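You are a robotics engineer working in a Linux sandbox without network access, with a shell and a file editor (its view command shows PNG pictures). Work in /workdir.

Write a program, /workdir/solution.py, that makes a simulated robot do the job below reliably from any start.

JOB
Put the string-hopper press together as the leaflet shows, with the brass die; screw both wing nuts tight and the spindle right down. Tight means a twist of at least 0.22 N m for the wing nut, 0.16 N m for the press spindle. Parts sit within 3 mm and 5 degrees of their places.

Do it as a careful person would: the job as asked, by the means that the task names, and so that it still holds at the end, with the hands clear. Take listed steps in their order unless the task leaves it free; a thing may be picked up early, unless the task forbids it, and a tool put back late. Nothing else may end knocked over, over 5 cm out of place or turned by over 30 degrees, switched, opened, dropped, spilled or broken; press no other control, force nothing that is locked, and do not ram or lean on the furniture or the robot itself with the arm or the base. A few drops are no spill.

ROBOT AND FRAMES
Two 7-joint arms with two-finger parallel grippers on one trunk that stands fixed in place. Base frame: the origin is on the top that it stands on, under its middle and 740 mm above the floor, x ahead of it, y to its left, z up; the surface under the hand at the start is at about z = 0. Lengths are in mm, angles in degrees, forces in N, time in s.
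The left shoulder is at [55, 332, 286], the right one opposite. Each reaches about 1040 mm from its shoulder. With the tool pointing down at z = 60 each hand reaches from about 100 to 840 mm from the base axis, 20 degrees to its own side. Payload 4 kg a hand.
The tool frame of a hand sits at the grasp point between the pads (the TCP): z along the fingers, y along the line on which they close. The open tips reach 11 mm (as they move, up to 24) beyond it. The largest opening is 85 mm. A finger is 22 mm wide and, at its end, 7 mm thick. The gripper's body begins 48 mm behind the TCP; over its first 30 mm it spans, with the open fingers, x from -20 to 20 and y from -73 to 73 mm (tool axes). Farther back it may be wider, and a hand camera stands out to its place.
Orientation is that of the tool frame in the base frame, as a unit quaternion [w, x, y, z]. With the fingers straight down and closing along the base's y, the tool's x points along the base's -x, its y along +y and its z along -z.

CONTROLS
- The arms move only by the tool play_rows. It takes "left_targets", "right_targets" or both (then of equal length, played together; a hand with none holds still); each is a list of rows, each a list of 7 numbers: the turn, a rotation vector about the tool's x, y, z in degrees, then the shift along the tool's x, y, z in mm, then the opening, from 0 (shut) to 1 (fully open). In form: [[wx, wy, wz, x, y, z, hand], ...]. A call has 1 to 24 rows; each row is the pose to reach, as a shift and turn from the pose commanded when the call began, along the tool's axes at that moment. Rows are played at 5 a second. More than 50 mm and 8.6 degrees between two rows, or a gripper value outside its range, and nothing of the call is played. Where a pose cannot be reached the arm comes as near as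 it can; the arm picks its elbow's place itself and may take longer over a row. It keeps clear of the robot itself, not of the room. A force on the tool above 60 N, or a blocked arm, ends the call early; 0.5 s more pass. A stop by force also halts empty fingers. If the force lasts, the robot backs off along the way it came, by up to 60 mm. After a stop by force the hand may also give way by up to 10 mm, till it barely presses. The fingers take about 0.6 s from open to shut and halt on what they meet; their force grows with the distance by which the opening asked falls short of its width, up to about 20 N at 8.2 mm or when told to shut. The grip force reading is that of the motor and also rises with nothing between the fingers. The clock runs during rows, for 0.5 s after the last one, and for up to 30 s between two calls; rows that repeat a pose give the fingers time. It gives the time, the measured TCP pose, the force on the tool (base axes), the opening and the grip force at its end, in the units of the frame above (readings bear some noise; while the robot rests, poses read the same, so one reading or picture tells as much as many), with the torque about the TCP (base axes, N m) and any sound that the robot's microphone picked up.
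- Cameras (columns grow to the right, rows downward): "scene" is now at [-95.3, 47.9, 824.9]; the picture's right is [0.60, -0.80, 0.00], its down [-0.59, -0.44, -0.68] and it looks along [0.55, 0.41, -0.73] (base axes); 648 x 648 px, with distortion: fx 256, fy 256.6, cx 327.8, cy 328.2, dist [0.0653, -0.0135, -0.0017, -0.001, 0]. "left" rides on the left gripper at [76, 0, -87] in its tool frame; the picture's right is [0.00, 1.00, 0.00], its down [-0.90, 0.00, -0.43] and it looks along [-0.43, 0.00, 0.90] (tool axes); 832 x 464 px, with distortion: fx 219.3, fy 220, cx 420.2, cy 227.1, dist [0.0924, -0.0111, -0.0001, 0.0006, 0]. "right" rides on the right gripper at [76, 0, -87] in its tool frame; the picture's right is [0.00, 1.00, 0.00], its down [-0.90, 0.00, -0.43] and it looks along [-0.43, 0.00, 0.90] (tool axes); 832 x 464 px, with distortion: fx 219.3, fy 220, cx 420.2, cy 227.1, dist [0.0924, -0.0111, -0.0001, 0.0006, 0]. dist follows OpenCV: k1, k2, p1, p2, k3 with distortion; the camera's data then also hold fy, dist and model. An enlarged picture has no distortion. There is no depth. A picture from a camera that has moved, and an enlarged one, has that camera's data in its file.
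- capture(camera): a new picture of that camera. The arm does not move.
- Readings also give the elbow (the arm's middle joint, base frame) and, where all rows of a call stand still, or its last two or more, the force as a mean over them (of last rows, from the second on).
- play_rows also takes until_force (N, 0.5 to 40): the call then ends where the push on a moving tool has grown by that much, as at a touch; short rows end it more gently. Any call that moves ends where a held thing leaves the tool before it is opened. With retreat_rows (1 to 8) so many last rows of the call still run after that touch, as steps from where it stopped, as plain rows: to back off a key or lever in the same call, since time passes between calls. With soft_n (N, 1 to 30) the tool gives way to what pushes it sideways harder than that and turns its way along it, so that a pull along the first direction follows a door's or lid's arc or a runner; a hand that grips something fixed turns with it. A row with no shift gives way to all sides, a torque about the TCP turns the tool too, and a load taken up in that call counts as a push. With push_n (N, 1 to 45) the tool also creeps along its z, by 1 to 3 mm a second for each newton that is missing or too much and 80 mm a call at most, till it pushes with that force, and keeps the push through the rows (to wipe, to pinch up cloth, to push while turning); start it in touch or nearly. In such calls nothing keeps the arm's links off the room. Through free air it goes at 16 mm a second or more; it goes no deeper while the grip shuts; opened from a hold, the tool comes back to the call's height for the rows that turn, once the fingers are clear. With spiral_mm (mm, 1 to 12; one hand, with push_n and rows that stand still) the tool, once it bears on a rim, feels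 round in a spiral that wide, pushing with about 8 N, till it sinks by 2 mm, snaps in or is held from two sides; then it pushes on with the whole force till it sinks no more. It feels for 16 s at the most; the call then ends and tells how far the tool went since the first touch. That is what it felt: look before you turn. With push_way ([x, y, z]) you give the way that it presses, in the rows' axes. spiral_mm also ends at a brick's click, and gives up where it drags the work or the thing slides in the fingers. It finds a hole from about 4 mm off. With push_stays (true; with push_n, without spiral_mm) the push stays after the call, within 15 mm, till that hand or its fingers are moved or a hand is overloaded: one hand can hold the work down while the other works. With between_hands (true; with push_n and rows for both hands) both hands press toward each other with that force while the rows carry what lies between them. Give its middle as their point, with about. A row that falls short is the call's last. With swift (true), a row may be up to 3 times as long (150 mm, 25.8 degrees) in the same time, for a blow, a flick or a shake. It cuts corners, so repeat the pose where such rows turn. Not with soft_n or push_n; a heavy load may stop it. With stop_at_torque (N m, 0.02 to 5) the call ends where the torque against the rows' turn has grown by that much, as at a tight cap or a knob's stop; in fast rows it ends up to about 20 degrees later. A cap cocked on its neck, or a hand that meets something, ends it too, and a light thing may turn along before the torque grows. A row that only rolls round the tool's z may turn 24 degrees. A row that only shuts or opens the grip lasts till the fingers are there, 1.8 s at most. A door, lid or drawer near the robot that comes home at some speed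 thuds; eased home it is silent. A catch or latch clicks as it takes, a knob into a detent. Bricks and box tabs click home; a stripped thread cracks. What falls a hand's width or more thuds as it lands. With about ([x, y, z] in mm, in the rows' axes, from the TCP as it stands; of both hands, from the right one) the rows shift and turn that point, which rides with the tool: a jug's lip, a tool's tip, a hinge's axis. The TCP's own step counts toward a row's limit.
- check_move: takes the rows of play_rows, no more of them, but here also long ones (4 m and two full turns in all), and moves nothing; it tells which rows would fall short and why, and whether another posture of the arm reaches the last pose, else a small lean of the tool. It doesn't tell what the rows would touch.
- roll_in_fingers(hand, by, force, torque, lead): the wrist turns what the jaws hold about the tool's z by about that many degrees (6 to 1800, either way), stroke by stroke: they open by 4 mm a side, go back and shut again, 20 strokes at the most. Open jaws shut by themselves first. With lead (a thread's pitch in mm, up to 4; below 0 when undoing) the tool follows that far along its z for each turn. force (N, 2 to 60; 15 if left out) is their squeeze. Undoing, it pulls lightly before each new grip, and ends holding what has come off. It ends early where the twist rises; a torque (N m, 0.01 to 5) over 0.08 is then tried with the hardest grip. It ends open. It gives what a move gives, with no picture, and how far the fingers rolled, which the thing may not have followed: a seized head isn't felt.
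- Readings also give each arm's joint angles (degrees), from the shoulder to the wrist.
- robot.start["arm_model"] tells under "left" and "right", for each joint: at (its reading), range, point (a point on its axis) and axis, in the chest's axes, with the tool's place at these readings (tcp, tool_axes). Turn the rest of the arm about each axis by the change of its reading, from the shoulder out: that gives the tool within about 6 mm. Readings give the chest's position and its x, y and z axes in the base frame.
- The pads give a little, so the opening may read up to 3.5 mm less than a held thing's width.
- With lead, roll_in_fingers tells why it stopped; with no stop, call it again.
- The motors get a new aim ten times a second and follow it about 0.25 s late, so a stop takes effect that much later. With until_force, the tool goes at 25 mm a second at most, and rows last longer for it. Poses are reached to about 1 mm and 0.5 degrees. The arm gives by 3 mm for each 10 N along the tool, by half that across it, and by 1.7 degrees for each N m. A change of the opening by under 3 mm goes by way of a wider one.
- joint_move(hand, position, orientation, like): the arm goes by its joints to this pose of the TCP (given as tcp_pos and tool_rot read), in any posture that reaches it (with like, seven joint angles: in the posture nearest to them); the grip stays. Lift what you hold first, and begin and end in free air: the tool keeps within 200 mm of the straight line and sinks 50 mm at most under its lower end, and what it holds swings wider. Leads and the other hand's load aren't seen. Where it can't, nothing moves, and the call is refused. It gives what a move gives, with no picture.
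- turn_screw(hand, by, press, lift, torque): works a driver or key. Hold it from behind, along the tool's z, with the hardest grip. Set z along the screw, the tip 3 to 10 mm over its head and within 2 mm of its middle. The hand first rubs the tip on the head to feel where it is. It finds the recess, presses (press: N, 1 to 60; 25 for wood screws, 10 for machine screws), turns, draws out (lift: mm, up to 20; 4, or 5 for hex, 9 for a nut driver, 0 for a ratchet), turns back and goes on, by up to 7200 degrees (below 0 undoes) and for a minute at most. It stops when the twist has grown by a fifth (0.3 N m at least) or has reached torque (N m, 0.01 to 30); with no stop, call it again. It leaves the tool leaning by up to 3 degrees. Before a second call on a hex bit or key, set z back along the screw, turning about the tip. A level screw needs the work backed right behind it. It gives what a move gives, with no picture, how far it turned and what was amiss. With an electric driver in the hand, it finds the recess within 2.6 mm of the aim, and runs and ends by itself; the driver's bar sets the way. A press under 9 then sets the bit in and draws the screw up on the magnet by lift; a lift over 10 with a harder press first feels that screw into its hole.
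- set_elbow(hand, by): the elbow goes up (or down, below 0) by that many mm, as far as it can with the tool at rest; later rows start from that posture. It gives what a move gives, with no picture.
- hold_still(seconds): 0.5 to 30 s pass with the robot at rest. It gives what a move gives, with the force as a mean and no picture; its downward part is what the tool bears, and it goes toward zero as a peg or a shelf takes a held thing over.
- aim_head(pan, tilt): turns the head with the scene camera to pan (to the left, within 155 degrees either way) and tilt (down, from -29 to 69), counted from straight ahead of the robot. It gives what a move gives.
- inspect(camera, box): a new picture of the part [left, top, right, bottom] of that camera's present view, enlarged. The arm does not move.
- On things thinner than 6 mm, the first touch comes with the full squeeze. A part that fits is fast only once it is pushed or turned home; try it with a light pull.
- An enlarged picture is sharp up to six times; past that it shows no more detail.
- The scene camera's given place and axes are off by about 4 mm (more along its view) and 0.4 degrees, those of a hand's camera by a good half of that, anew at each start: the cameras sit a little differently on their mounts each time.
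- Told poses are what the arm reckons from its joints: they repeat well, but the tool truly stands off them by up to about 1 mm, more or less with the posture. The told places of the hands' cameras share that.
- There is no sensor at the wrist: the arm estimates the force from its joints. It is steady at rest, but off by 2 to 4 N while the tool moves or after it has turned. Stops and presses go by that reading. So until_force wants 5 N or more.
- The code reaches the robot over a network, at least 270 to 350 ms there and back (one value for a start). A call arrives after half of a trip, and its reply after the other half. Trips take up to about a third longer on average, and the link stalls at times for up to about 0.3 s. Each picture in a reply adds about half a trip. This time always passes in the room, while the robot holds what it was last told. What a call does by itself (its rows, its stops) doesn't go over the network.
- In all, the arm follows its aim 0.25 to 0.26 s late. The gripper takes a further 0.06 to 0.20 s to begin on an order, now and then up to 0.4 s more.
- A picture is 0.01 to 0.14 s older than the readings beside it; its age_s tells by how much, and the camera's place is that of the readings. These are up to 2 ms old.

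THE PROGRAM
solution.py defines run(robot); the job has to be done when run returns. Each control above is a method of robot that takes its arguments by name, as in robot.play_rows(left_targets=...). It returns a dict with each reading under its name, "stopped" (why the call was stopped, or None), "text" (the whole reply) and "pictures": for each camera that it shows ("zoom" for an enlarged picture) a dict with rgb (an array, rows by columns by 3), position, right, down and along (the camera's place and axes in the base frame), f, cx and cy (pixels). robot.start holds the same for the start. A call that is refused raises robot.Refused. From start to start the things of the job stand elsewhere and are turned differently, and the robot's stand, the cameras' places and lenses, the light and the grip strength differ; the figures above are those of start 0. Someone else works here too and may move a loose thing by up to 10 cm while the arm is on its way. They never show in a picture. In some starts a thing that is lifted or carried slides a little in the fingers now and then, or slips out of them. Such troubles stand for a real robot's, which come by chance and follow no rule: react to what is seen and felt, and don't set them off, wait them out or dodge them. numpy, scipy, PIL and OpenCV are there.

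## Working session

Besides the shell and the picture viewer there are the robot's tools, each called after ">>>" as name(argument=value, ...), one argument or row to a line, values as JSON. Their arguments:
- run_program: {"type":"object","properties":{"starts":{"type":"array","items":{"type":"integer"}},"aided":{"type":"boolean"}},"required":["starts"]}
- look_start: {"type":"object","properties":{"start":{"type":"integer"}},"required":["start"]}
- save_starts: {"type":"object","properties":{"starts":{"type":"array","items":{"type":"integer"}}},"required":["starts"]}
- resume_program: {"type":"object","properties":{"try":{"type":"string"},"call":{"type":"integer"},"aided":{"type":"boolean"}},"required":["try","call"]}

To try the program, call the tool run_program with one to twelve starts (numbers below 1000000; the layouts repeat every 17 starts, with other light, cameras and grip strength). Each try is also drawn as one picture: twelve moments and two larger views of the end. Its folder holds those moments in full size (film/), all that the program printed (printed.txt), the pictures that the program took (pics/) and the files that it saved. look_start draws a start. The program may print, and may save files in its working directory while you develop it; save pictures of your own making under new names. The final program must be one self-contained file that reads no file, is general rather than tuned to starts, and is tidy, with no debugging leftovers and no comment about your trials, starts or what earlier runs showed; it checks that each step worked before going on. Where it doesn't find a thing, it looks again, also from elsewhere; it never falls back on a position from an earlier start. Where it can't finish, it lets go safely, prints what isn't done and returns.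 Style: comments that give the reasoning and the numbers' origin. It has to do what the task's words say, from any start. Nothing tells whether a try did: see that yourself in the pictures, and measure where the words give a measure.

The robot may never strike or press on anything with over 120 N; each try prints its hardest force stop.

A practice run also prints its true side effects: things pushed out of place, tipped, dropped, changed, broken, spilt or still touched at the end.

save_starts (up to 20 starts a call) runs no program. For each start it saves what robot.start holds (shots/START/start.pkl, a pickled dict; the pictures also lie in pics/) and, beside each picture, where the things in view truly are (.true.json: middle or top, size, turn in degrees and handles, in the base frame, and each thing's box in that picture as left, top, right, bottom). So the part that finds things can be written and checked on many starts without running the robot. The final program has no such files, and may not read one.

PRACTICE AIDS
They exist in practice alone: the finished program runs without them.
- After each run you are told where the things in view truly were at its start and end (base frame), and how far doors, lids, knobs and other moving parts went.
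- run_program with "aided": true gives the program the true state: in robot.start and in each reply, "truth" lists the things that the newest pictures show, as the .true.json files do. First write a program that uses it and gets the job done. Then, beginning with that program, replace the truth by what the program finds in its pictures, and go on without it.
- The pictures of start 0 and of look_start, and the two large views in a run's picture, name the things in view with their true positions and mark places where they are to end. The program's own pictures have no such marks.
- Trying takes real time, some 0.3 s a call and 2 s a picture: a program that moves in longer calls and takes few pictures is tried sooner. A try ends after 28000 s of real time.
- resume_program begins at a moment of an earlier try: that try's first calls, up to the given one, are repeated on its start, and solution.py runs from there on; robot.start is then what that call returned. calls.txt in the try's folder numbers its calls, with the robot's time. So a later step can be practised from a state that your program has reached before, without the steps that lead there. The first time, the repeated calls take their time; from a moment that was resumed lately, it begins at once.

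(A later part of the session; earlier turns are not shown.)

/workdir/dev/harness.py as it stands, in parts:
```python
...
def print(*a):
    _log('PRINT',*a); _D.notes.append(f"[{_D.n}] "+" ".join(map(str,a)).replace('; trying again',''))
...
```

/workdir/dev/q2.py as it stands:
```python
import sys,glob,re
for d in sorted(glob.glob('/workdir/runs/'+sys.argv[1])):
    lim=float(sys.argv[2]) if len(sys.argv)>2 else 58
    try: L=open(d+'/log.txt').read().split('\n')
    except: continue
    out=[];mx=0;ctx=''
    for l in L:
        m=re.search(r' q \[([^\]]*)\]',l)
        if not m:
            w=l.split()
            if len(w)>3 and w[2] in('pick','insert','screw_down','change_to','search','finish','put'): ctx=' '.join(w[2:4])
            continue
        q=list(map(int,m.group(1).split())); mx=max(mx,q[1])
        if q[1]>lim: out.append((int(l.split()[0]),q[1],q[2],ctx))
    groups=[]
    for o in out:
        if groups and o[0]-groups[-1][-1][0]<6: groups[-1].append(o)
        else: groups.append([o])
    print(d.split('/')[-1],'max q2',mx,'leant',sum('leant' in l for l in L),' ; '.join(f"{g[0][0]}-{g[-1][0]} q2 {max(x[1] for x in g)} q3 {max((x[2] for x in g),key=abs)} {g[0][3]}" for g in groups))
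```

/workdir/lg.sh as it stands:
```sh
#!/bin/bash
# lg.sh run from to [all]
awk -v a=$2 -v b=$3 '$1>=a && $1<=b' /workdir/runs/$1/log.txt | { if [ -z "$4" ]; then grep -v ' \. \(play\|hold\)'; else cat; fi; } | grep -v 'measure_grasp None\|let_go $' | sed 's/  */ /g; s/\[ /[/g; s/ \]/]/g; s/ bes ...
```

>>> run_program(
  starts=[51,53,72,59,60,61],
  aided=true,
)

```text
start 51: the program ran to its end; ended at 1188 s after 634 calls; force stops 0; side effects: none; picture: runs/033_start51/film.png
truly, at the start (base frame, mm): press stand middle [366.0, 555.0, 97.0], turned 59.0 degrees; brass die middle [234.0, 669.0, 8.0], turned -90.0 degrees; press barrel middle [324.0, 732.0, 28.0], turned -16.0 degrees; wooden piston middle [420.0, 772.0, 36.0], turned -31.0 degrees; press bridge middle [458.0, 406.0, 11.0], turned -146.0 degrees; wing nut middle [105.0, 493.0, 12.0], turned 120.0 degrees; wing nut middle [197.0, 391.0, 12.0], turned 101.0 degrees; press spindle middle [293.0, 274.0, 13.0], turned 10.0 degrees; leaflet middle [218.0, -91.0, 133.0], turned -135.0 degrees; leaflet middle [557.0, 259.0, 133.0], turned -132.0 degrees; brown mailer tuck flap middle [130.0, 39.0, 2.0], turned to -0.0 degrees (shut 90.0, open 0.0); spindle holder middle [347.0, 303.0, 26.0], turned -120.0 degrees
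truly, at the end (base frame, mm): press stand middle [366.0, 555.0, 97.0], turned 59.0 degrees; brass die middle [366.0, 555.0, 74.0], turned -91.0 degrees; press barrel middle [366.0, 555.0, 97.0], turned -95.0 degrees; wooden piston middle [366.0, 556.0, 105.0], turned -77.0 degrees; press bridge middle [366.0, 556.0, 180.0], turned -121.0 degrees; wing nut middle [329.0, 493.0, 197.0], turned 84.0 degrees; wing nut middle [403.0, 617.0, 197.0], turned -114.0 degrees; press spindle middle [366.0, 556.0, 188.0], turned 43.0 degrees; spindle holder middle [355.0, 304.0, 26.0], turned -117.0 degrees; star die middle [591.0, 583.0, 8.0], turned 45.0 degrees; leaflet middle [218.0, -91.0, 133.0], turned -135.0 degrees; leaflet middle [557.0, 259.0, 133.0], turned -132.0 degrees
truly, parts that move: brown mailer tuck flap turns from 90 (shut) to 0 (open) degrees: -0 at the start, -0 to -0 on the way, -0 at the end; brown mailer left inner wall turns from 90 (shut) to 0 (open) degrees: 0 at the start, 0 to 0 on the way, 0 at the end; brown mailer left wall top turns from 90 (shut) to 0 (open) degrees: 0 at the start, 0 to 0 on the way, 0 at the end; brown mailer left front ear turns from 90 (shut) to 0 (open) degrees: -0 at the start, -0 to -0 on the way, -0 at the end; brown mailer left outer wall turns from 90 (shut) to 0 (open) degrees: -0 at the start, -0 to -0 on the way, -0 at the end; brown mailer left lid wing turns from 90 (shut) to 0 (open) degrees: 0 at the start, 0 to 0 on the way, 0 at the end; brown mailer left back ear turns from 90 (shut) to 0 (open) degrees: 0 at the start, 0 to 0 on the way, 0 at the end; brown mailer front wall turns from 90 (shut) to 0 (open) degrees: 0 at the start, 0 to 0 on the way, 0 at the end
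[119] barrel: TESTDROP | [198] bridge: TESTDROP | [209] bridge: it is not where it was | [265] wing nut: TESTDROP | [387] wing nut: TESTDROP | [527] spindle: TESTDROP | [634] The press is put together and tight. cpu 127 mem 205

start 53: the program ran to its end; ended at 1576 s after 861 calls; force stops 0; side effects: none; picture: runs/033_start53/film.png
truly, at the start (base frame, mm): press stand middle [407.0, 489.0, 97.0], turned -83.0 degrees; brass die middle [438.0, 776.0, 8.0], turned 157.0 degrees; press barrel middle [509.0, 703.0, 28.0], turned 13.0 degrees; wooden piston middle [538.0, 612.0, 36.0], turned -102.0 degrees; press bridge middle [498.0, 356.0, 11.0], turned 47.0 degrees; wing nut middle [192.0, 515.0, 12.0], turned 9.0 degrees; wing nut middle [241.0, 436.0, 12.0], turned 157.0 degrees; press spindle middle [295.0, 198.0, 13.0], turned 69.0 degrees; leaflet middle [251.0, -123.0, 133.0], turned -136.0 degrees; star die middle [626.0, 548.0, 8.0], turned 45.0 degrees; spindle holder middle [318.0, 325.0, 26.0], turned -135.0 degrees; leaflet middle [615.0, 216.0, 133.0], turned -136.0 degrees; brown mailer tuck flap middle [166.0, 4.0, 2.0], turned to -0.0 degrees (shut 90.0, open 0.0); brown mailer left lid wing middle [184.0, 137.0, 2.0], turned to 0.0 degrees (shut 90.0, open 0.0); lotus knob middle [665.0, 714.0, 27.0], turned 45.0 degrees; oil cup middle [589.0, 775.0, 14.0], turned -105.0 degrees
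truly, at the end (base frame, mm): press stand middle [407.0, 489.0, 97.0], turned -83.0 degrees; brass die middle [407.0, 488.0, 74.0], turned -169.0 degrees; press barrel middle [407.0, 489.0, 97.0], turned 52.0 degrees; wooden piston middle [406.0, 489.0, 105.0], turned -54.0 degrees; press bridge middle [407.0, 488.0, 180.0], turned 97.0 degrees; wing nut middle [415.0, 417.0, 197.0], turned 73.0 degrees; wing nut middle [398.0, 560.0, 197.0], turned -86.0 degrees; press spindle middle [407.0, 488.0, 188.0], turned -113.0 degrees; spindle holder middle [308.0, 334.0, 26.0], turned -153.0 degrees; leaflet middle [251.0, -123.0, 133.0], turned -136.0 degrees; star die middle [626.0, 548.0, 8.0], turned 45.0 degrees; leaflet middle [615.0, 216.0, 133.0], turned -136.0 degrees
truly, parts that move: brown mailer tuck flap turns from 90 (shut) to 0 (open) degrees: -0 at the start, -0 to -0 on the way, -0 at the end; brown mailer left lid wing turns from 90 (shut) to 0 (open) degrees: 0 at the start, 0 to 0 on the way, 0 at the end; brown mailer left inner wall turns from 90 (shut) to 0 (open) degrees: 0 at the start, 0 to 0 on the way, 0 at the end; brown mailer left wall top turns from 90 (shut) to 0 (open) degrees: 0 at the start, 0 to 0 on the way, 0 at the end; brown mailer left front ear turns from 90 (shut) to 0 (open) degrees: -0 at the start, -0 to -0 on the way, -0 at the end; brown mailer left outer wall turns from 90 (shut) to 0 (open) degrees: -0 at the start, -0 to -0 on the way, -0 at the end; brown mailer left back ear turns from 90 (shut) to 0 (open) degrees: 0 at the start, 0 to 0 on the way, 0 at the end; brown mailer front wall turns from 90 (shut) to 0 (open) degrees: 0 at the start, 0 to 0 on the way, 0 at the end
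[83] brass die: TESTDROP | [134] barrel: TESTDROP | [149] barrel: it is not where it was | [225] piston: it is not where it was | [246] piston: TESTDROP | [323] piston: it is not where it was | [377] bridge: TESTDROP | [402] bridge: stopped in row 5 (left hand): the held thing left the tool; the commanded pose is now the measured one | [751] spindle: TESTDROP | [861] The press is put together and tight. cpu 189 mem 197

start 72: the program ran to its end; ended at 1448 s after 716 calls; force stops 0; side effects: none; picture: runs/033_start72/film.png
truly, at the start (base frame, mm): press stand middle [235.0, -215.0, 97.0], turned 89.0 degrees; brass die middle [370.0, -481.0, 8.0], turned 74.0 degrees; press barrel middle [388.0, -172.0, 28.0], turned -55.0 degrees; press bridge middle [81.0, -189.0, 11.0], turned -124.0 degrees; wing nut middle [398.0, -54.0, 12.0], turned 22.0 degrees; wing nut middle [328.0, -32.0, 12.0], turned 178.0 degrees; press spindle middle [253.0, 18.0, 12.0], turned 158.0 degrees; oil cup middle [368.0, -569.0, 14.0], turned 65.0 degrees; oil cup middle [282.0, -564.0, 14.0], turned 120.0 degrees; oil cup middle [369.0, -659.0, 14.0], turned 100.0 degrees; oil cup middle [290.0, -653.0, 14.0], turned 90.0 degrees; brown mailer left inner wall middle [290.0, 86.0, 2.0], turned to -0.0 degrees (shut 90.0, open 0.0); brown mailer left front ear middle [376.0, 163.0, 2.0], turned to -0.0 degrees (shut 90.0, open 0.0); brown mailer left wall top middle [290.0, 120.0, 2.0], turned to -0.0 degrees (shut 90.0, open 0.0); oil cup middle [212.0, -649.0, 14.0], turned 75.0 degrees
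truly, at the end (base frame, mm): press stand middle [235.0, -215.0, 97.0], turned 89.0 degrees; brass die middle [235.0, -215.0, 74.0], turned 103.0 degrees; press barrel middle [236.0, -215.0, 97.0], turned 63.0 degrees; wooden piston middle [234.0, -216.0, 105.0], turned 41.0 degrees; press bridge middle [236.0, -216.0, 180.0], turned 89.0 degrees; wing nut middle [236.0, -143.0, 197.0], turned -13.0 degrees; wing nut middle [234.0, -287.0, 197.0], turned 164.0 degrees; press spindle middle [236.0, -216.0, 188.0], turned -46.0 degrees; spindle holder middle [155.0, -58.0, 26.0], turned 86.0 degrees; lotus knob middle [185.0, -575.0, 27.0], turned -90.0 degrees; small bead middle [125.0, -680.0, 7.0], turned 90.0 degrees; oil cup middle [212.0, -649.0, 14.0], turned 75.0 degrees; star die middle [95.0, -430.0, 8.0], turned -90.0 degrees; oil cup middle [282.0, -564.0, 14.0], turned 120.0 degrees; leaflet middle [-94.0, -800.0, 133.0], turned 90.0 degrees
truly, parts that move: brown mailer left inner wall turns from 90 (shut) to 0 (open) degrees: -0 at the start, -0 to -0 on the way, -0 at the end; brown mailer left front ear turns from 90 (shut) to 0 (open) degrees: -0 at the start, -0 to -0 on the way, -0 at the end; brown mailer left wall top turns from 90 (shut) to 0 (open) degrees: -0 at the start, -0 to -0 on the way, -0 at the end; brown mailer front wall turns from 90 (shut) to 0 (open) degrees: -0 at the start, -0 to -0 on the way, -0 at the end; brown mailer right outer wall turns from 90 (shut) to 0 (open) degrees: -0 at the start, -0 to -0 on the way, -0 at the end; brown mailer right front ear turns from 90 (shut) to 0 (open) degrees: -0 at the start, -0 to -0 on the way, -0 at the end; brown mailer right wall top turns from 90 (shut) to 0 (open) degrees: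 -0 at the start, -0 to -0 on the way, -0 at the end; brown mailer back wall turns from 90 (shut) to 0 (open) degrees: -0 at the start, -0 to -0 on the way, -0 at the end
[106] barrel: it is not where it was | [130] barrel: TESTDROP | [183] piston: TESTDROP | [284] bridge: TESTDROP | [335] wing nut: TESTDROP | [490] wing nut: TESTDROP | [610] spindle: TESTDROP | [716] The press is put together and tight. cpu 133 mem 189

start 59: the program ran to its end; ended at 2165 s after 1147 calls; force stops 0; side effects: none; picture: runs/033_start59/film.png
truly, at the start (base frame, mm): press stand middle [367.0, 595.0, 97.0], turned -133.0 degrees; brass die middle [177.0, 575.0, 8.0], turned 141.0 degrees; press barrel middle [436.0, 762.0, 28.0], turned 14.0 degrees; wooden piston middle [523.0, 691.0, 36.0], turned 34.0 degrees; press bridge middle [430.0, 414.0, 11.0], turned -125.0 degrees; wing nut middle [118.0, 529.0, 12.0], turned 51.0 degrees; wing nut middle [204.0, 491.0, 12.0], turned 172.0 degrees; press spindle middle [317.0, 250.0, 13.0], turned -40.0 degrees; leaflet middle [218.0, -91.0, 133.0], turned -135.0 degrees; brown mailer tuck flap middle [130.0, 39.0, 2.0], turned to -0.0 degrees (shut 90.0, open 0.0); brown mailer left lid wing middle [149.0, 172.0, 2.0], turned to 0.0 degrees (shut 90.0, open 0.0); spindle holder middle [283.0, 361.0, 26.0], turned -135.0 degrees; oil cup middle [496.0, 874.0, 14.0], turned -160.0 degrees; brown mailer lid middle [72.0, 97.0, 2.0], turned to -0.0 degrees (shut 90.0, open 0.0); brown mailer left back ear middle [94.0, 242.0, 2.0], turned to 0.0 degrees (shut 90.0, open 0.0); leaflet middle [618.0, 368.0, 133.0], turned -138.0 degrees
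truly, at the end (base frame, mm): press stand middle [368.0, 595.0, 97.0], turned -133.0 degrees; brass die middle [368.0, 595.0, 74.0], turned 21.0 degrees; press barrel middle [369.0, 594.0, 97.0], turned -59.0 degrees; wooden piston middle [368.0, 595.0, 105.0], turned 156.0 degrees; press bridge middle [368.0, 594.0, 180.0], turned -133.0 degrees; wing nut middle [319.0, 543.0, 197.0], turned 108.0 degrees; wing nut middle [417.0, 647.0, 197.0], turned -82.0 degrees; press spindle middle [368.0, 594.0, 188.0], turned 55.0 degrees; spindle holder middle [283.0, 361.0, 26.0], turned -135.0 degrees; star die middle [591.0, 583.0, 8.0], turned 45.0 degrees; leaflet middle [618.0, 368.0, 133.0], turned -138.0 degrees; leaflet middle [218.0, -91.0, 133.0], turned -135.0 degrees
truly, parts that move: brown mailer tuck flap turns from 90 (shut) to 0 (open) degrees: -0 at the start, -0 to -0 on the way, -0 at the end; brown mailer left lid wing turns from 90 (shut) to 0 (open) degrees: 0 at the start, 0 to 0 on the way, 0 at the end; brown mailer lid turns from 90 (shut) to 0 (open) degrees: -0 at the start, -0 to -0 on the way, -0 at the end; brown mailer left back ear turns from 90 (shut) to 0 (open) degrees: 0 at the start, 0 to 0 on the way, 0 at the end; brown mailer left inner wall turns from 90 (shut) to 0 (open) degrees: 0 at the start, 0 to 0 on the way, 0 at the end; brown mailer left front ear turns from 90 (shut) to 0 (open) degrees: -0 at the start, -0 to -0 on the way, -0 at the end; brown mailer left wall top turns from 90 (shut) to 0 (open) degrees: 0 at the start, 0 to 0 on the way, 0 at the end; brown mailer left outer wall turns from 90 (shut) to 0 (open) degrees: -0 at the start, -0 to -0 on the way, -0 at the end
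[98] brass die: TESTDROP | [172] piston: it is not where it was | [195] piston: TESTDROP | [265] bridge: TESTDROP | [288] bridge: it is not where it was | [311] bridge: stopped in row 4 (left hand): the held thing left the tool; the commanded pose is now the measured one | [387] wing nut: stopped in row 8 (left hand): the held thing left the tool; the commanded pose is now the measured one | [396] wing nut: the arm fell short of its pose | [421] wing nut: stopped in row 1 (left hand): the held thing left the tool; the commanded pose is now the measured one | [441] wing nut: stopped in row 6 (left hand): the held thing left the tool; the commanded pose is now the measured one | [523] wing nut: the fingers did not close on it | [775] wing nut: stopped in row 6 (left hand): the held thing left the tool; the commanded pose is now the measured one | [1147] The press is put together and tight. cpu 216 mem 248

start 60: the program ran to its end; ended at 1338 s after 684 calls; force stops 0; side effects: none; picture: runs/033_start60/film.png
truly, at the start (base frame, mm): press stand middle [197.0, -400.0, 97.0], turned 85.0 degrees; brass die middle [140.0, -570.0, 8.0], turned 52.0 degrees; press barrel middle [272.0, -569.0, 28.0], turned 174.0 degrees; wooden piston middle [65.0, -681.0, 36.0], turned 67.0 degrees; press bridge middle [319.0, -300.0, 11.0], turned -89.0 degrees; wing nut middle [356.0, -117.0, 12.0], turned 117.0 degrees; wing nut middle [249.0, -210.0, 12.0], turned 28.0 degrees; press spindle middle [72.0, -116.0, 13.0], turned 174.0 degrees; brown mailer left front ear middle [326.0, 13.0, 2.0], turned to -0.0 degrees (shut 90.0, open 0.0); brown mailer front wall middle [327.0, 130.0, 2.0], turned to 0.0 degrees (shut 90.0, open 0.0); brown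 mailer left outer wall middle [240.0, 3.0, 2.0], turned to -0.0 degrees (shut 90.0, open 0.0); oil cup middle [318.0, -719.0, 14.0], turned 65.0 degrees; brown mailer left wall top middle [240.0, -30.0, 2.0], turned to 0.0 degrees (shut 90.0, open 0.0); brown mailer left inner wall middle [240.0, -64.0, 2.0], turned to 0.0 degrees (shut 90.0, open 0.0); brown mailer middle [240.0, 130.0, 2.0], turned 90.0 degrees
truly, at the end (base frame, mm): press stand middle [197.0, -400.0, 97.0], turned 85.0 degrees; brass die middle [198.0, -400.0, 74.0], turned 72.0 degrees; press barrel middle [198.0, -400.0, 97.0], turned -144.0 degrees; wooden piston middle [197.0, -400.0, 105.0], turned 152.0 degrees; press bridge middle [198.0, -400.0, 180.0], turned 85.0 degrees; wing nut middle [191.0, -472.0, 197.0], turned 3.0 degrees; wing nut middle [204.0, -328.0, 197.0], turned 51.0 degrees; press spindle middle [198.0, -400.0, 188.0], turned -37.0 degrees; brown mailer right inner wall middle [240.0, 324.0, 2.0], turned to 0.0 degrees (shut 90.0, open 0.0); brown mailer right front ear middle [326.0, 247.0, 2.0], turned to -0.0 degrees (shut 90.0, open 0.0); brown mailer right wall top middle [240.0, 290.0, 2.0], turned to 0.0 degrees (shut 90.0, open 0.0); brown mailer right outer wall middle [240.0, 257.0, 2.0], turned to -0.0 degrees (shut 90.0, open 0.0); oil cup middle [232.0, -714.0, 14.0], turned 120.0 degrees; oil cup middle [318.0, -719.0, 14.0], turned 65.0 degrees; spindle holder middle [104.0, -221.0, 26.0], turned 108.0 degrees
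truly, parts that move: brown mailer left front ear turns from 90 (shut) to 0 (open) degrees: -0 at the start, -0 to -0 on the way, -0 at the end; brown mailer front wall turns from 90 (shut) to 0 (open) degrees: 0 at the start, 0 to 0 on the way, 0 at the end; brown mailer left outer wall turns from 90 (shut) to 0 (open) degrees: -0 at the start, -0 to -0 on the way, 0 at the end; brown mailer left wall top turns from 90 (shut) to 0 (open) degrees: 0 at the start, 0 to 0 on the way, -0 at the end; brown mailer left inner wall turns from 90 (shut) to 0 (open) degrees: 0 at the start, 0 to 0 on the way, -0 at the end; brown mailer right front ear turns from 90 (shut) to 0 (open) degrees: -0 at the start, -0 to -0 on the way, -0 at the end; brown mailer right inner wall turns from 90 (shut) to 0 (open) degrees: 0 at the start, 0 to 0 on the way, 0 at the end; brown mailer right wall top turns from 90 (shut) to 0 (open) degrees: 0 at the start, 0 to 0 on the way, 0 at the end
[92] brass die: TESTDROP | [144] barrel: TESTDROP | [225] bridge: TESTDROP | [281] wing nut: TESTDROP | [508] spindle: TESTDROP | [600] spindle: stopped in row 3 (left hand): the held thing left the tool; the commanded pose is now the measured one | [684] The press is put together and tight. cpu 125 mem 186

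start 61: the program ran to its end; ended at 1334 s after 677 calls; force stops 0; side effects: none; picture: runs/033_start61/film.png
truly, at the start (base frame, mm): press stand middle [300.0, 600.0, 97.0], turned -94.0 degrees; brass die middle [372.0, 779.0, 8.0], turned 35.0 degrees; press barrel middle [438.0, 704.0, 28.0], turned 12.0 degrees; wooden piston middle [542.0, 652.0, 36.0], turned 9.0 degrees; press bridge middle [416.0, 343.0, 11.0], turned 46.0 degrees; wing nut middle [123.0, 548.0, 12.0], turned -90.0 degrees; wing nut middle [166.0, 388.0, 12.0], turned 136.0 degrees; press spindle middle [451.0, 487.0, 13.0], turned 46.0 degrees; leaflet middle [218.0, -91.0, 133.0], turned -135.0 degrees; brown mailer tuck flap middle [130.0, 39.0, 2.0], turned to -0.0 degrees (shut 90.0, open 0.0); brown mailer left lid wing middle [149.0, 172.0, 2.0], turned to 0.0 degrees (shut 90.0, open 0.0); leaflet middle [666.0, 361.0, 133.0], turned -133.0 degrees; spindle holder middle [283.0, 361.0, 26.0], turned -135.0 degrees
truly, at the end (base frame, mm): press stand middle [300.0, 600.0, 97.0], turned -94.0 degrees; brass die middle [300.0, 600.0, 74.0], turned 16.0 degrees; press barrel middle [300.0, 599.0, 97.0], turned -36.0 degrees; wooden piston middle [300.0, 600.0, 105.0], turned 36.0 degrees; press bridge middle [300.0, 600.0, 180.0], turned 86.0 degrees; wing nut middle [295.0, 528.0, 197.0], turned -78.0 degrees; wing nut middle [305.0, 671.0, 197.0], turned -76.0 degrees; press spindle middle [300.0, 600.0, 188.0], turned -109.0 degrees; spindle holder middle [283.0, 361.0, 26.0], turned -135.0 degrees; leaflet middle [218.0, -91.0, 133.0], turned -135.0 degrees
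truly, parts that move: brown mailer tuck flap turns from 90 (shut) to 0 (open) degrees: -0 at the start, -0 to -0 on the way, -0 at the end; brown mailer left lid wing turns from 90 (shut) to 0 (open) degrees: 0 at the start, 0 to 0 on the way, 0 at the end; brown mailer left inner wall turns from 90 (shut) to 0 (open) degrees: 0 at the start, 0 to 0 on the way, 0 at the end; brown mailer left front ear turns from 90 (shut) to 0 (open) degrees: -0 at the start, -0 to -0 on the way, -0 at the end; brown mailer left outer wall turns from 90 (shut) to 0 (open) degrees: -0 at the start, -0 to -0 on the way, -0 at the end; brown mailer left back ear turns from 90 (shut) to 0 (open) degrees: 0 at the start, 0 to 0 on the way, 0 at the end; brown mailer lid turns from 90 (shut) to 0 (open) degrees: -0 at the start, -0 to -0 on the way, -0 at the end; brown mailer left wall top turns from 90 (shut) to 0 (open) degrees: 0 at the start, 0 to 0 on the way, 0 at the end
[108] barrel: TESTDROP | [188] bridge: TESTDROP | [205] bridge: it is not where it was | [264] wing nut: stopped in row 11 (left hand): the force on the tool changed by as much as was asked; the commanded pose now lies on the row's line, as far along as the tool got | [381] wing nut: TESTDROP | [534] spindle: TESTDROP | [677] The press is put together and tight. cpu 158 mem 201
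```

```bash
cd /workdir; cat dev/mv.py; python3 dev/mv.py '033_*' | cut -c1-250; python3 dev/q2.py '033_*' 64 | cut -c1-200
```

```text
# which non-job things moved, and when
import sys,glob,pickle,numpy as np
JOB={'brass die','press barrel','wooden piston','press bridge','wing nut','press spindle'}
for d in sorted(glob.glob('/workdir/runs/'+sys.argv[1])):
    f=open(d+'/log.pkl','rb'); seen=[]; out=[]
    while True:
        try: x=pickle.load(f)
        except Exception: break
        if x[0]!='view': continue
        for t in x[6] or ():
            if t['name'] in JOB or 'centre' not in t: continue
            c=np.array(t['centre']); m=[s for s in seen if s[0]==t['name'] and np.linalg.norm(s[1]-c)<35]
            if not m: seen.append([t['name'],c,x[1]]); continue
            s=m[0]
            if np.linalg.norm(s[1]-c)>1.5: out.append(f"{t['name']} {s[1].astype(int)}@{s[2]}->{(c-s[1]).astype(int)}@{x[1]}"); s[1]=c
            s[2]=x[1]
    print(d.split('/')[-1],'; '.join(out))
033_start51 spindle holder [347 303  26]@519->[8 1 0]@532
033_start53 spindle holder [318 325  26]@742->[-10   9   0]@756
033_start59 
033_start60 spindle holder [ 105 -205   26]@498->[ -1 -16   0]@513
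033_start61 star die [591 583   8]@579->[ 2 -2  0]@590
033_start72 spindle holder [155 -55  26]@625->[ 0 -3  0]@636
033_start51 max q2 56 leant 0 
033_start53 max q2 75 leant 0 183-188 q2 75 q3 -21 put barrel ; 307-311 q2 69 q3 25 put piston
033_start59 max q2 68 leant 0 229-232 q2 68 q3 6 insert piston
033_start60 max q2 57 leant 0 
033_start61 max q2 60 leant 0 
033_start72 max q2 63 leant 0 
```

```bash
cd /workdir; ./lg.sh 033_start59 378 445 | cut -c1-200; ./lg.sh 033_start59 512 530 | cut -c1-200
```

```text
 378 566.4 recognise -> wing nut True [447.7 775.2 -0.8] h29.5 l0.2 m0.72 s1.00 p104 n20 | true [447. 775. 12.] y30.0 t0 err [0.6 0.1 -1.]
 381 570.9 recognise -> wing nut True [447.5 775.1 -0.6] h29.3 l0.5 m0.71 s1.00 p102 n20 | true [447. 775. 12.] y30.0 t0 err [0.6 0.1 -0.3]
 383 576.5 put wing nut checkpoint 383
 383 576.5 put wing nut
 384 576.5 next_move -> left w19 c0.0 [447.1 775.1 26.7] h29.2 l179.4 => [417.4 646.5 219.4] h136.6 l179.9 True
 384 576.5 insert wing nut
 387 583.2 PRINT wing nut: stopped in row 8 (left hand): the held thing left the tool; the commanded pose is now the measured one; trying again
 387 583.2 recover 
 390 587.3 search wing nut
 390 587.3 change_to left
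 392 588.6 recognise -> wing nut True [449.7 737.5 -0.4] h87.0 l0.1 m0.72 s1.00 p108 n19 | true [449. 738. 12.] y87.0 t0 err [0.7 -0.5 -0.1]
 394 588.6 next_move -> left w19 c0.0 [449.7 737.5 26.2] h87.0 l179.9 => [417.2 647.2 218.7] h136.7 l180.0 True
 394 588.6 pick wing nut w19 [449.7 737.5 26.2] h87.0 l179.9
 396 594.3 PRINT wing nut: the arm fell short of its pose; trying again
 396 594.3 recover 
 398 597.3 search wing nut
 398 597.3 change_to left
 404 604.7 recognise -> wing nut True [449.6 737.7 -0.3] h86.9 l0.1 m0.75 s1.00 p103 n19 | true [449. 738. 12.] y87.0 t0 err [0.7 -0.2 -1.2]
 406 604.7 next_move -> left w19 c0.0 [449.5 737.7 26.3] h86.9 l179.9 => [417.2 647.2 218.7] h136.7 l180.0 True
 406 604.7 pick wing nut w19 [449.5 737.7 26.3] h86.9 l179.9
 411 613.6 recognise -> wing nut True [449.3 737.2 -0.6] h87.0 l0.3 m0.76 s1.00 p114 n20 | true [449. 738. 12.] y87.0 t0 err [0.2 -0.7 -0.]
 414 618.2 recognise -> wing nut True [449.4 737. -1.] h87.4 l0.4 m0.73 s1.00 p106 n20 | true [449. 738. 12.] y87.0 t0 err [0.3 -1.2 -1.3]
 416 623.9 put wing nut checkpoint 416
 416 623.9 put wing nut
 417 623.9 next_move -> left w19 c0.0 [448.7 737.1 25.6] h87.1 l179.4 => [416.9 646.7 218.7] h136.4 l179.8 True
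 417 623.9 insert wing nut
 421 631.3 PRINT wing nut: stopped in row 1 (left hand): the held thing left the tool; the commanded pose is now the measured one; trying again
 421 631.3 recover 
 424 635.6 search wing nut
 424 635.6 change_to left
 426 637.0 recognise -> wing nut True [448.6 710.1 -0.1] h102.5 l0.1 m0.70 s1.00 p103 n31 | true [448. 710. 12.] y102.0 t0 err [0.6 0.3 1.1]
 428 637.0 next_move -> left w19 c0.0 [448.6 710.1 26.5] h102.5 l179.9 => [417.2 647.2 218.7] h136.7 l180.0 True
 428 637.0 pick wing nut w19 [448.6 710.1 26.5] h102.5 l179.9
 433 646.5 recognise -> wing nut True [448.2 710. -0.1] h102.4 l0.3 m0.75 s1.00 p112 n20 | true [448. 710. 12.] y102.0 t0 err [0.2 0. 0.3]
 436 651.2 recognise -> wing nut True [448.1 709.9 -0.4] h102.3 l0.7 m0.74 s1.00 p107 n20 | true [448. 710. 12.] y102.0 t0 err [0.2 -0.3 -0.6]
 438 657.2 put wing nut checkpoint 438
 438 657.2 put wing nut
 439 657.2 next_move -> left w19 c0.0 [449. 710. 25.9] h102.1 l179.3 => [417.7 647.4 218.5] h136.4 l179.9 True
 439 657.2 insert wing nut
 441 661.8 PRINT wing nut: stopped in row 6 (left hand): the held thing left the tool; the commanded pose is now the measured one; trying again
 441 661.8 recover 
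 444 666.1 search wing nut
 444 666.1 change_to left
 516 771.1 recognise -> wing nut True [460.2 774.3 8.5] h-89.2 l89.6 m0.68 s1.00 p94 n20 | true [447. 775. 9.] y91.0 t90 err [1. -0.8 -0.5]
 519 775.4 recognise -> wing nut True [460.3 774.5 8.6] h-88.8 l89.8 m0.74 s1.00 p106 n20 | true [447. 775. 9.] y91.0 t90 err [1. -0.8 -0.4]
 523 784.9 PRINT wing nut: the fingers did not close on it; trying again
 523 784.9 recover 
 525 787.6 search wing nut
 525 787.6 change_to left
 527 789.0 recognise -> wing nut True [470.3 774.6 -0.6] h2.1 l0.0 m0.70 s1.00 p92 n31 | true [468. 775. 12.] y-178.0 t0 err [3.4 -0.4 -0.7]
 529 789.0 next_move -> left w19 c0.0 [470.3 774.6 26.] h2.1 l180.0 => [417.2 647.2 218.7] h136.7 l180.0 True
 529 789.0 pick wing nut w19 [470.3 774.6 26.] h2.1 l180.0
```

```bash
cd /workdir; ./lg.sh 033_start61 255 266 1 | cut -c1-220;  ./lg.sh 033_start59 393 397 1 | cut -c1-250
```

```text
 255 376.8 . play [176.5 392.6 30.5] F [0.5 -0.2 0.] T [-0.05 0.02 -0.08] w 40.0 q [-33 40 -8 137 10 34 -9]
 255 376.8 put wing nut checkpoint 255
 255 376.8 put wing nut
 258 376.8 next_move -> left w39.62246139473717 c4 [176.5 392.6 30.5] h24.1 l150.0 => [461.8 610.9 31.1] h83.0 l149.8 False
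 260 382.3 . play [219.1 413.5 181.1] F [0.5 1. -0.9] T [-0.19 -0.02 0.03] w 40.0 q [-36 18 -10 121 2 70 -4]
 261 384.6 . play [319.9 474.6 236.] F [1.1 -0.4 -1.2] T [-0.13 -0.02 -0.17] w 40.0 q [-39 24 -6 97 -4 87 -18]
 262 386.8 . play [405.2 543.9 155.8] F [1.1 0.2 2.1] T [0.1 -0.15 -0.02] w 40.0 q [-41 41 -1 83 -11 82 -25]
 263 389.1 . play [462.5 611. 52.3] F [-1. 0.6 3.] T [0.03 -0.18 0.15] w 40.0 q [-46 58 0 69 -17 78 -30]
 264 392.3 . play [461.8 611. 29.9] F [1.4 -0.9 -2.4] T [-0.2 0.24 0.05] w 18.9 q [-46 60 0 70 -18 76 -29] stopped in row 11 (left hand): the force on the tool changed by as much as was asked; the commanded pose now l
 264 392.3 PRINT wing nut: stopped in row 11 (left hand): the force on the tool changed by as much as was asked; the commanded pose now lies on the row's line, as far along as the tool got; trying again
 264 392.3 recover 
 265 393.8 . hold [461.9 611.2 30.2] F [2. -1.2 -1.9] T [-0.06 0.27 -0.03] w 18.9 q [-46 60 0 70 -18 76 -29]
 266 395.2 . play [461.9 611.1 30.2] F [1.9 -0.5 -2.4] T [-0.09 0.24 -0.05] w 32.9 q [-46 60 0 70 -18 76 -29]
 394 588.6 next_move -> left w19 c0.0 [449.7 737.5 26.2] h87.0 l179.9 => [417.2 647.2 218.7] h136.7 l180.0 True
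 394 588.6 pick wing nut w19 [449.7 737.5 26.2] h87.0 l179.9
 396 594.3 . play [442.8 719.7 130.] F [-3.5 0.2 0.9] T [-0.13 -0.51 0.1] w 14.1 q [-44 42 3 79 -2 60 -38]
 396 594.3 PRINT wing nut: the arm fell short of its pose; trying again
 396 594.3 recover 
 397 595.7 . hold [443.1 719.9 130.2] F [-3.6 0.2 1.5] T [-0.1 -0.54 0.11] w 14.1 q [-44 42 3 79 -2 60 -38]
```

```bash
cd /workdir; ./lg.sh 033_start59 384 404 1 | cut -c1-200; sed -n '395,397p' runs/033_start59/calls.txt | cut -c1-600
```

```text
 384 576.5 next_move -> left w19 c0.0 [447.1 775.1 26.7] h29.2 l179.4 => [417.4 646.5 219.4] h136.6 l179.9 True
 384 576.5 insert wing nut
 386 580.7 . play [448. 743.3 83.4] F [-0.2 3.2 -0.6] T [-0.47 -0.03 0.07] w 18.9 q [-49 48 -5 77 4 56 -16]
 387 583.2 . play [444.2 717.2 199.3] F [-2.7 3.4 2.7] T [-0.59 -0.33 -0.25] w 0.0 q [-44 36 2 75 -1 68 -38] stopped in row 8 (left hand): the held thing left the tool; the commanded pose is now the m
 387 583.2 PRINT wing nut: stopped in row 8 (left hand): the held thing left the tool; the commanded pose is now the measured one; trying again
 387 583.2 recover 
 388 584.5 . hold [442.9 716. 195.4] F [-1.9 3.7 1.] T [-0.69 -0.3 -0.28] w 0.0 q [-44 37 2 76 -1 68 -38]
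 389 585.8 . play [442.9 716. 195.4] F [-1.3 3.4 0.9] T [-0.67 -0.21 -0.27] w 14.1 q [-44 37 2 76 -1 68 -38]
 390 587.3 . play [441.7 715. 222.1] F [-0.8 1.2 0.6] T [-0.32 -0.16 -0.19] w 14.1 q [-44 35 3 73 -1 72 -38]
 390 587.3 search wing nut
 390 587.3 change_to left
 391 588.6 . hold [441.6 714.8 220.9] F [-1.1 0.8 0.3] T [-0.13 -0.13 -0.22] w 14.1 q [-44 35 3 73 -1 72 -38]
 392 588.6 recognise -> wing nut True [449.7 737.5 -0.4] h87.0 l0.1 m0.72 s1.00 p108 n19 | true [449. 738. 12.] y87.0 t0 err [0.7 -0.5 -0.1]
 394 588.6 next_move -> left w19 c0.0 [449.7 737.5 26.2] h87.0 l179.9 => [417.2 647.2 218.7] h136.7 l180.0 True
 394 588.6 pick wing nut w19 [449.7 737.5 26.2] h87.0 l179.9
 396 594.3 . play [442.8 719.7 130.] F [-3.5 0.2 0.9] T [-0.13 -0.51 0.1] w 14.1 q [-44 42 3 79 -2 60 -38]
 396 594.3 PRINT wing nut: the arm fell short of its pose; trying again
 396 594.3 recover 
 397 595.7 . hold [443.1 719.9 130.2] F [-3.6 0.2 1.5] T [-0.1 -0.54 0.11] w 14.1 q [-44 42 3 79 -2 60 -38]
 398 597.3 . play [443.8 720.5 160.7] F [0.1 2. -0.9] T [-0.19 0.07 -0.28] w 14.1 q [-44 40 4 76 -2 65 -38]
 398 597.3 search wing nut
 398 597.3 change_to left
 400 599.6 . play [417.5 696.8 238.1] F [-2.5 1.5 1.6] T [-0.39 -0.35 -0.21] w 14.1 q [-45 31 1 78 0 71 -26]
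 401 601.5 . play [359.7 643.6 249.9] F [-0.2 2.3 -1.3] T [-0.45 0.08 -0.02] w 14.1 q [-51 20 -7 92 3 68 -2]
 402 603.4 . play [360. 643.7 249.7] F [-0.6 2.2 -1.] T [-0.5 0.01 0.07] w 84.8 q [-51 20 -7 92 3 68 -2]
 403 604.7 . hold [360. 643.7 249.7] F [-0.3 1.9 -0.9] T [-0.47 0.06 0.08] w 84.8 q [-51 20 -7 92 3 68 -2]
 404 604.7 recognise -> wing nut True [449.6 737.7 -0.3] h86.9 l0.1 m0.75 s1.00 p103 n19 | true [449. 738. 12.] y87.0 t0 err [0.7 -0.2 -1.2]
395 592.4 s check_move
396 594.3 s play_rows
397 595.7 s hold_still
```

```bash
cd /workdir; cp -r src /workdir/dev/src_033; cat src/*.py > /tmp/all.py; awk 'length>100' /tmp/all.py | wc -l; python3 - <<'E'
import ast,re,collections
s=open('/tmp/all.py').read(); t=ast.parse(s)
names=[n.name for n in ast.walk(t) if isinstance(n,(ast.FunctionDef,ast.ClassDef))]+[x.id for n in t.body if isinstance(n,ast.Assign) for x in ast.walk(n.targets[0]) if isinstance(x,ast.Name)]
for n in sorted(set(names)):
    c=len(re.findall(r'\b'+n+r'\b',s))
    if c<=1: print('unused',n)
    elif c==2: print('once',n,end='; ')
E
python3 -m pyflakes /tmp/all.py; python3 -m pycodestyle --version; python3 --version
```

```text
64
once Arm; once CHANCE_MATCH; once FLAT_ARM; once HandCamera; once Job; once LOOK_ALIKES; once PAD_OUTLINE; once PARK_HEIGHT; once PISTON; once Planner; once REGRASP; once Room; once SNUG; once SPINDLE; once STAND_AND_BRIDGE; once STEEP_ARM; once TIGHT; unused Y
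once best_move; once easiest_chain; once edge_points; once edges_across; once feel_down; once finish; once free_spots; once go_exactly; once insert; once is_low_round; once leaning_sightings; once makeshift_grasps; once measure_grasp; once mm_a_pixel; once pick; once recover; once refuses; once rough_costs; once run; once screens; once screw_down; once screwing_arm; once search; once sift_cloud; once sightings; once stand_in_scene; once start_thread; once survey; once things_in_order; once travel; once turned_about; once visible_edges; Python 3.13.15
python3.13: No module named pyflakes
python3.13: No module named pycodestyle
```

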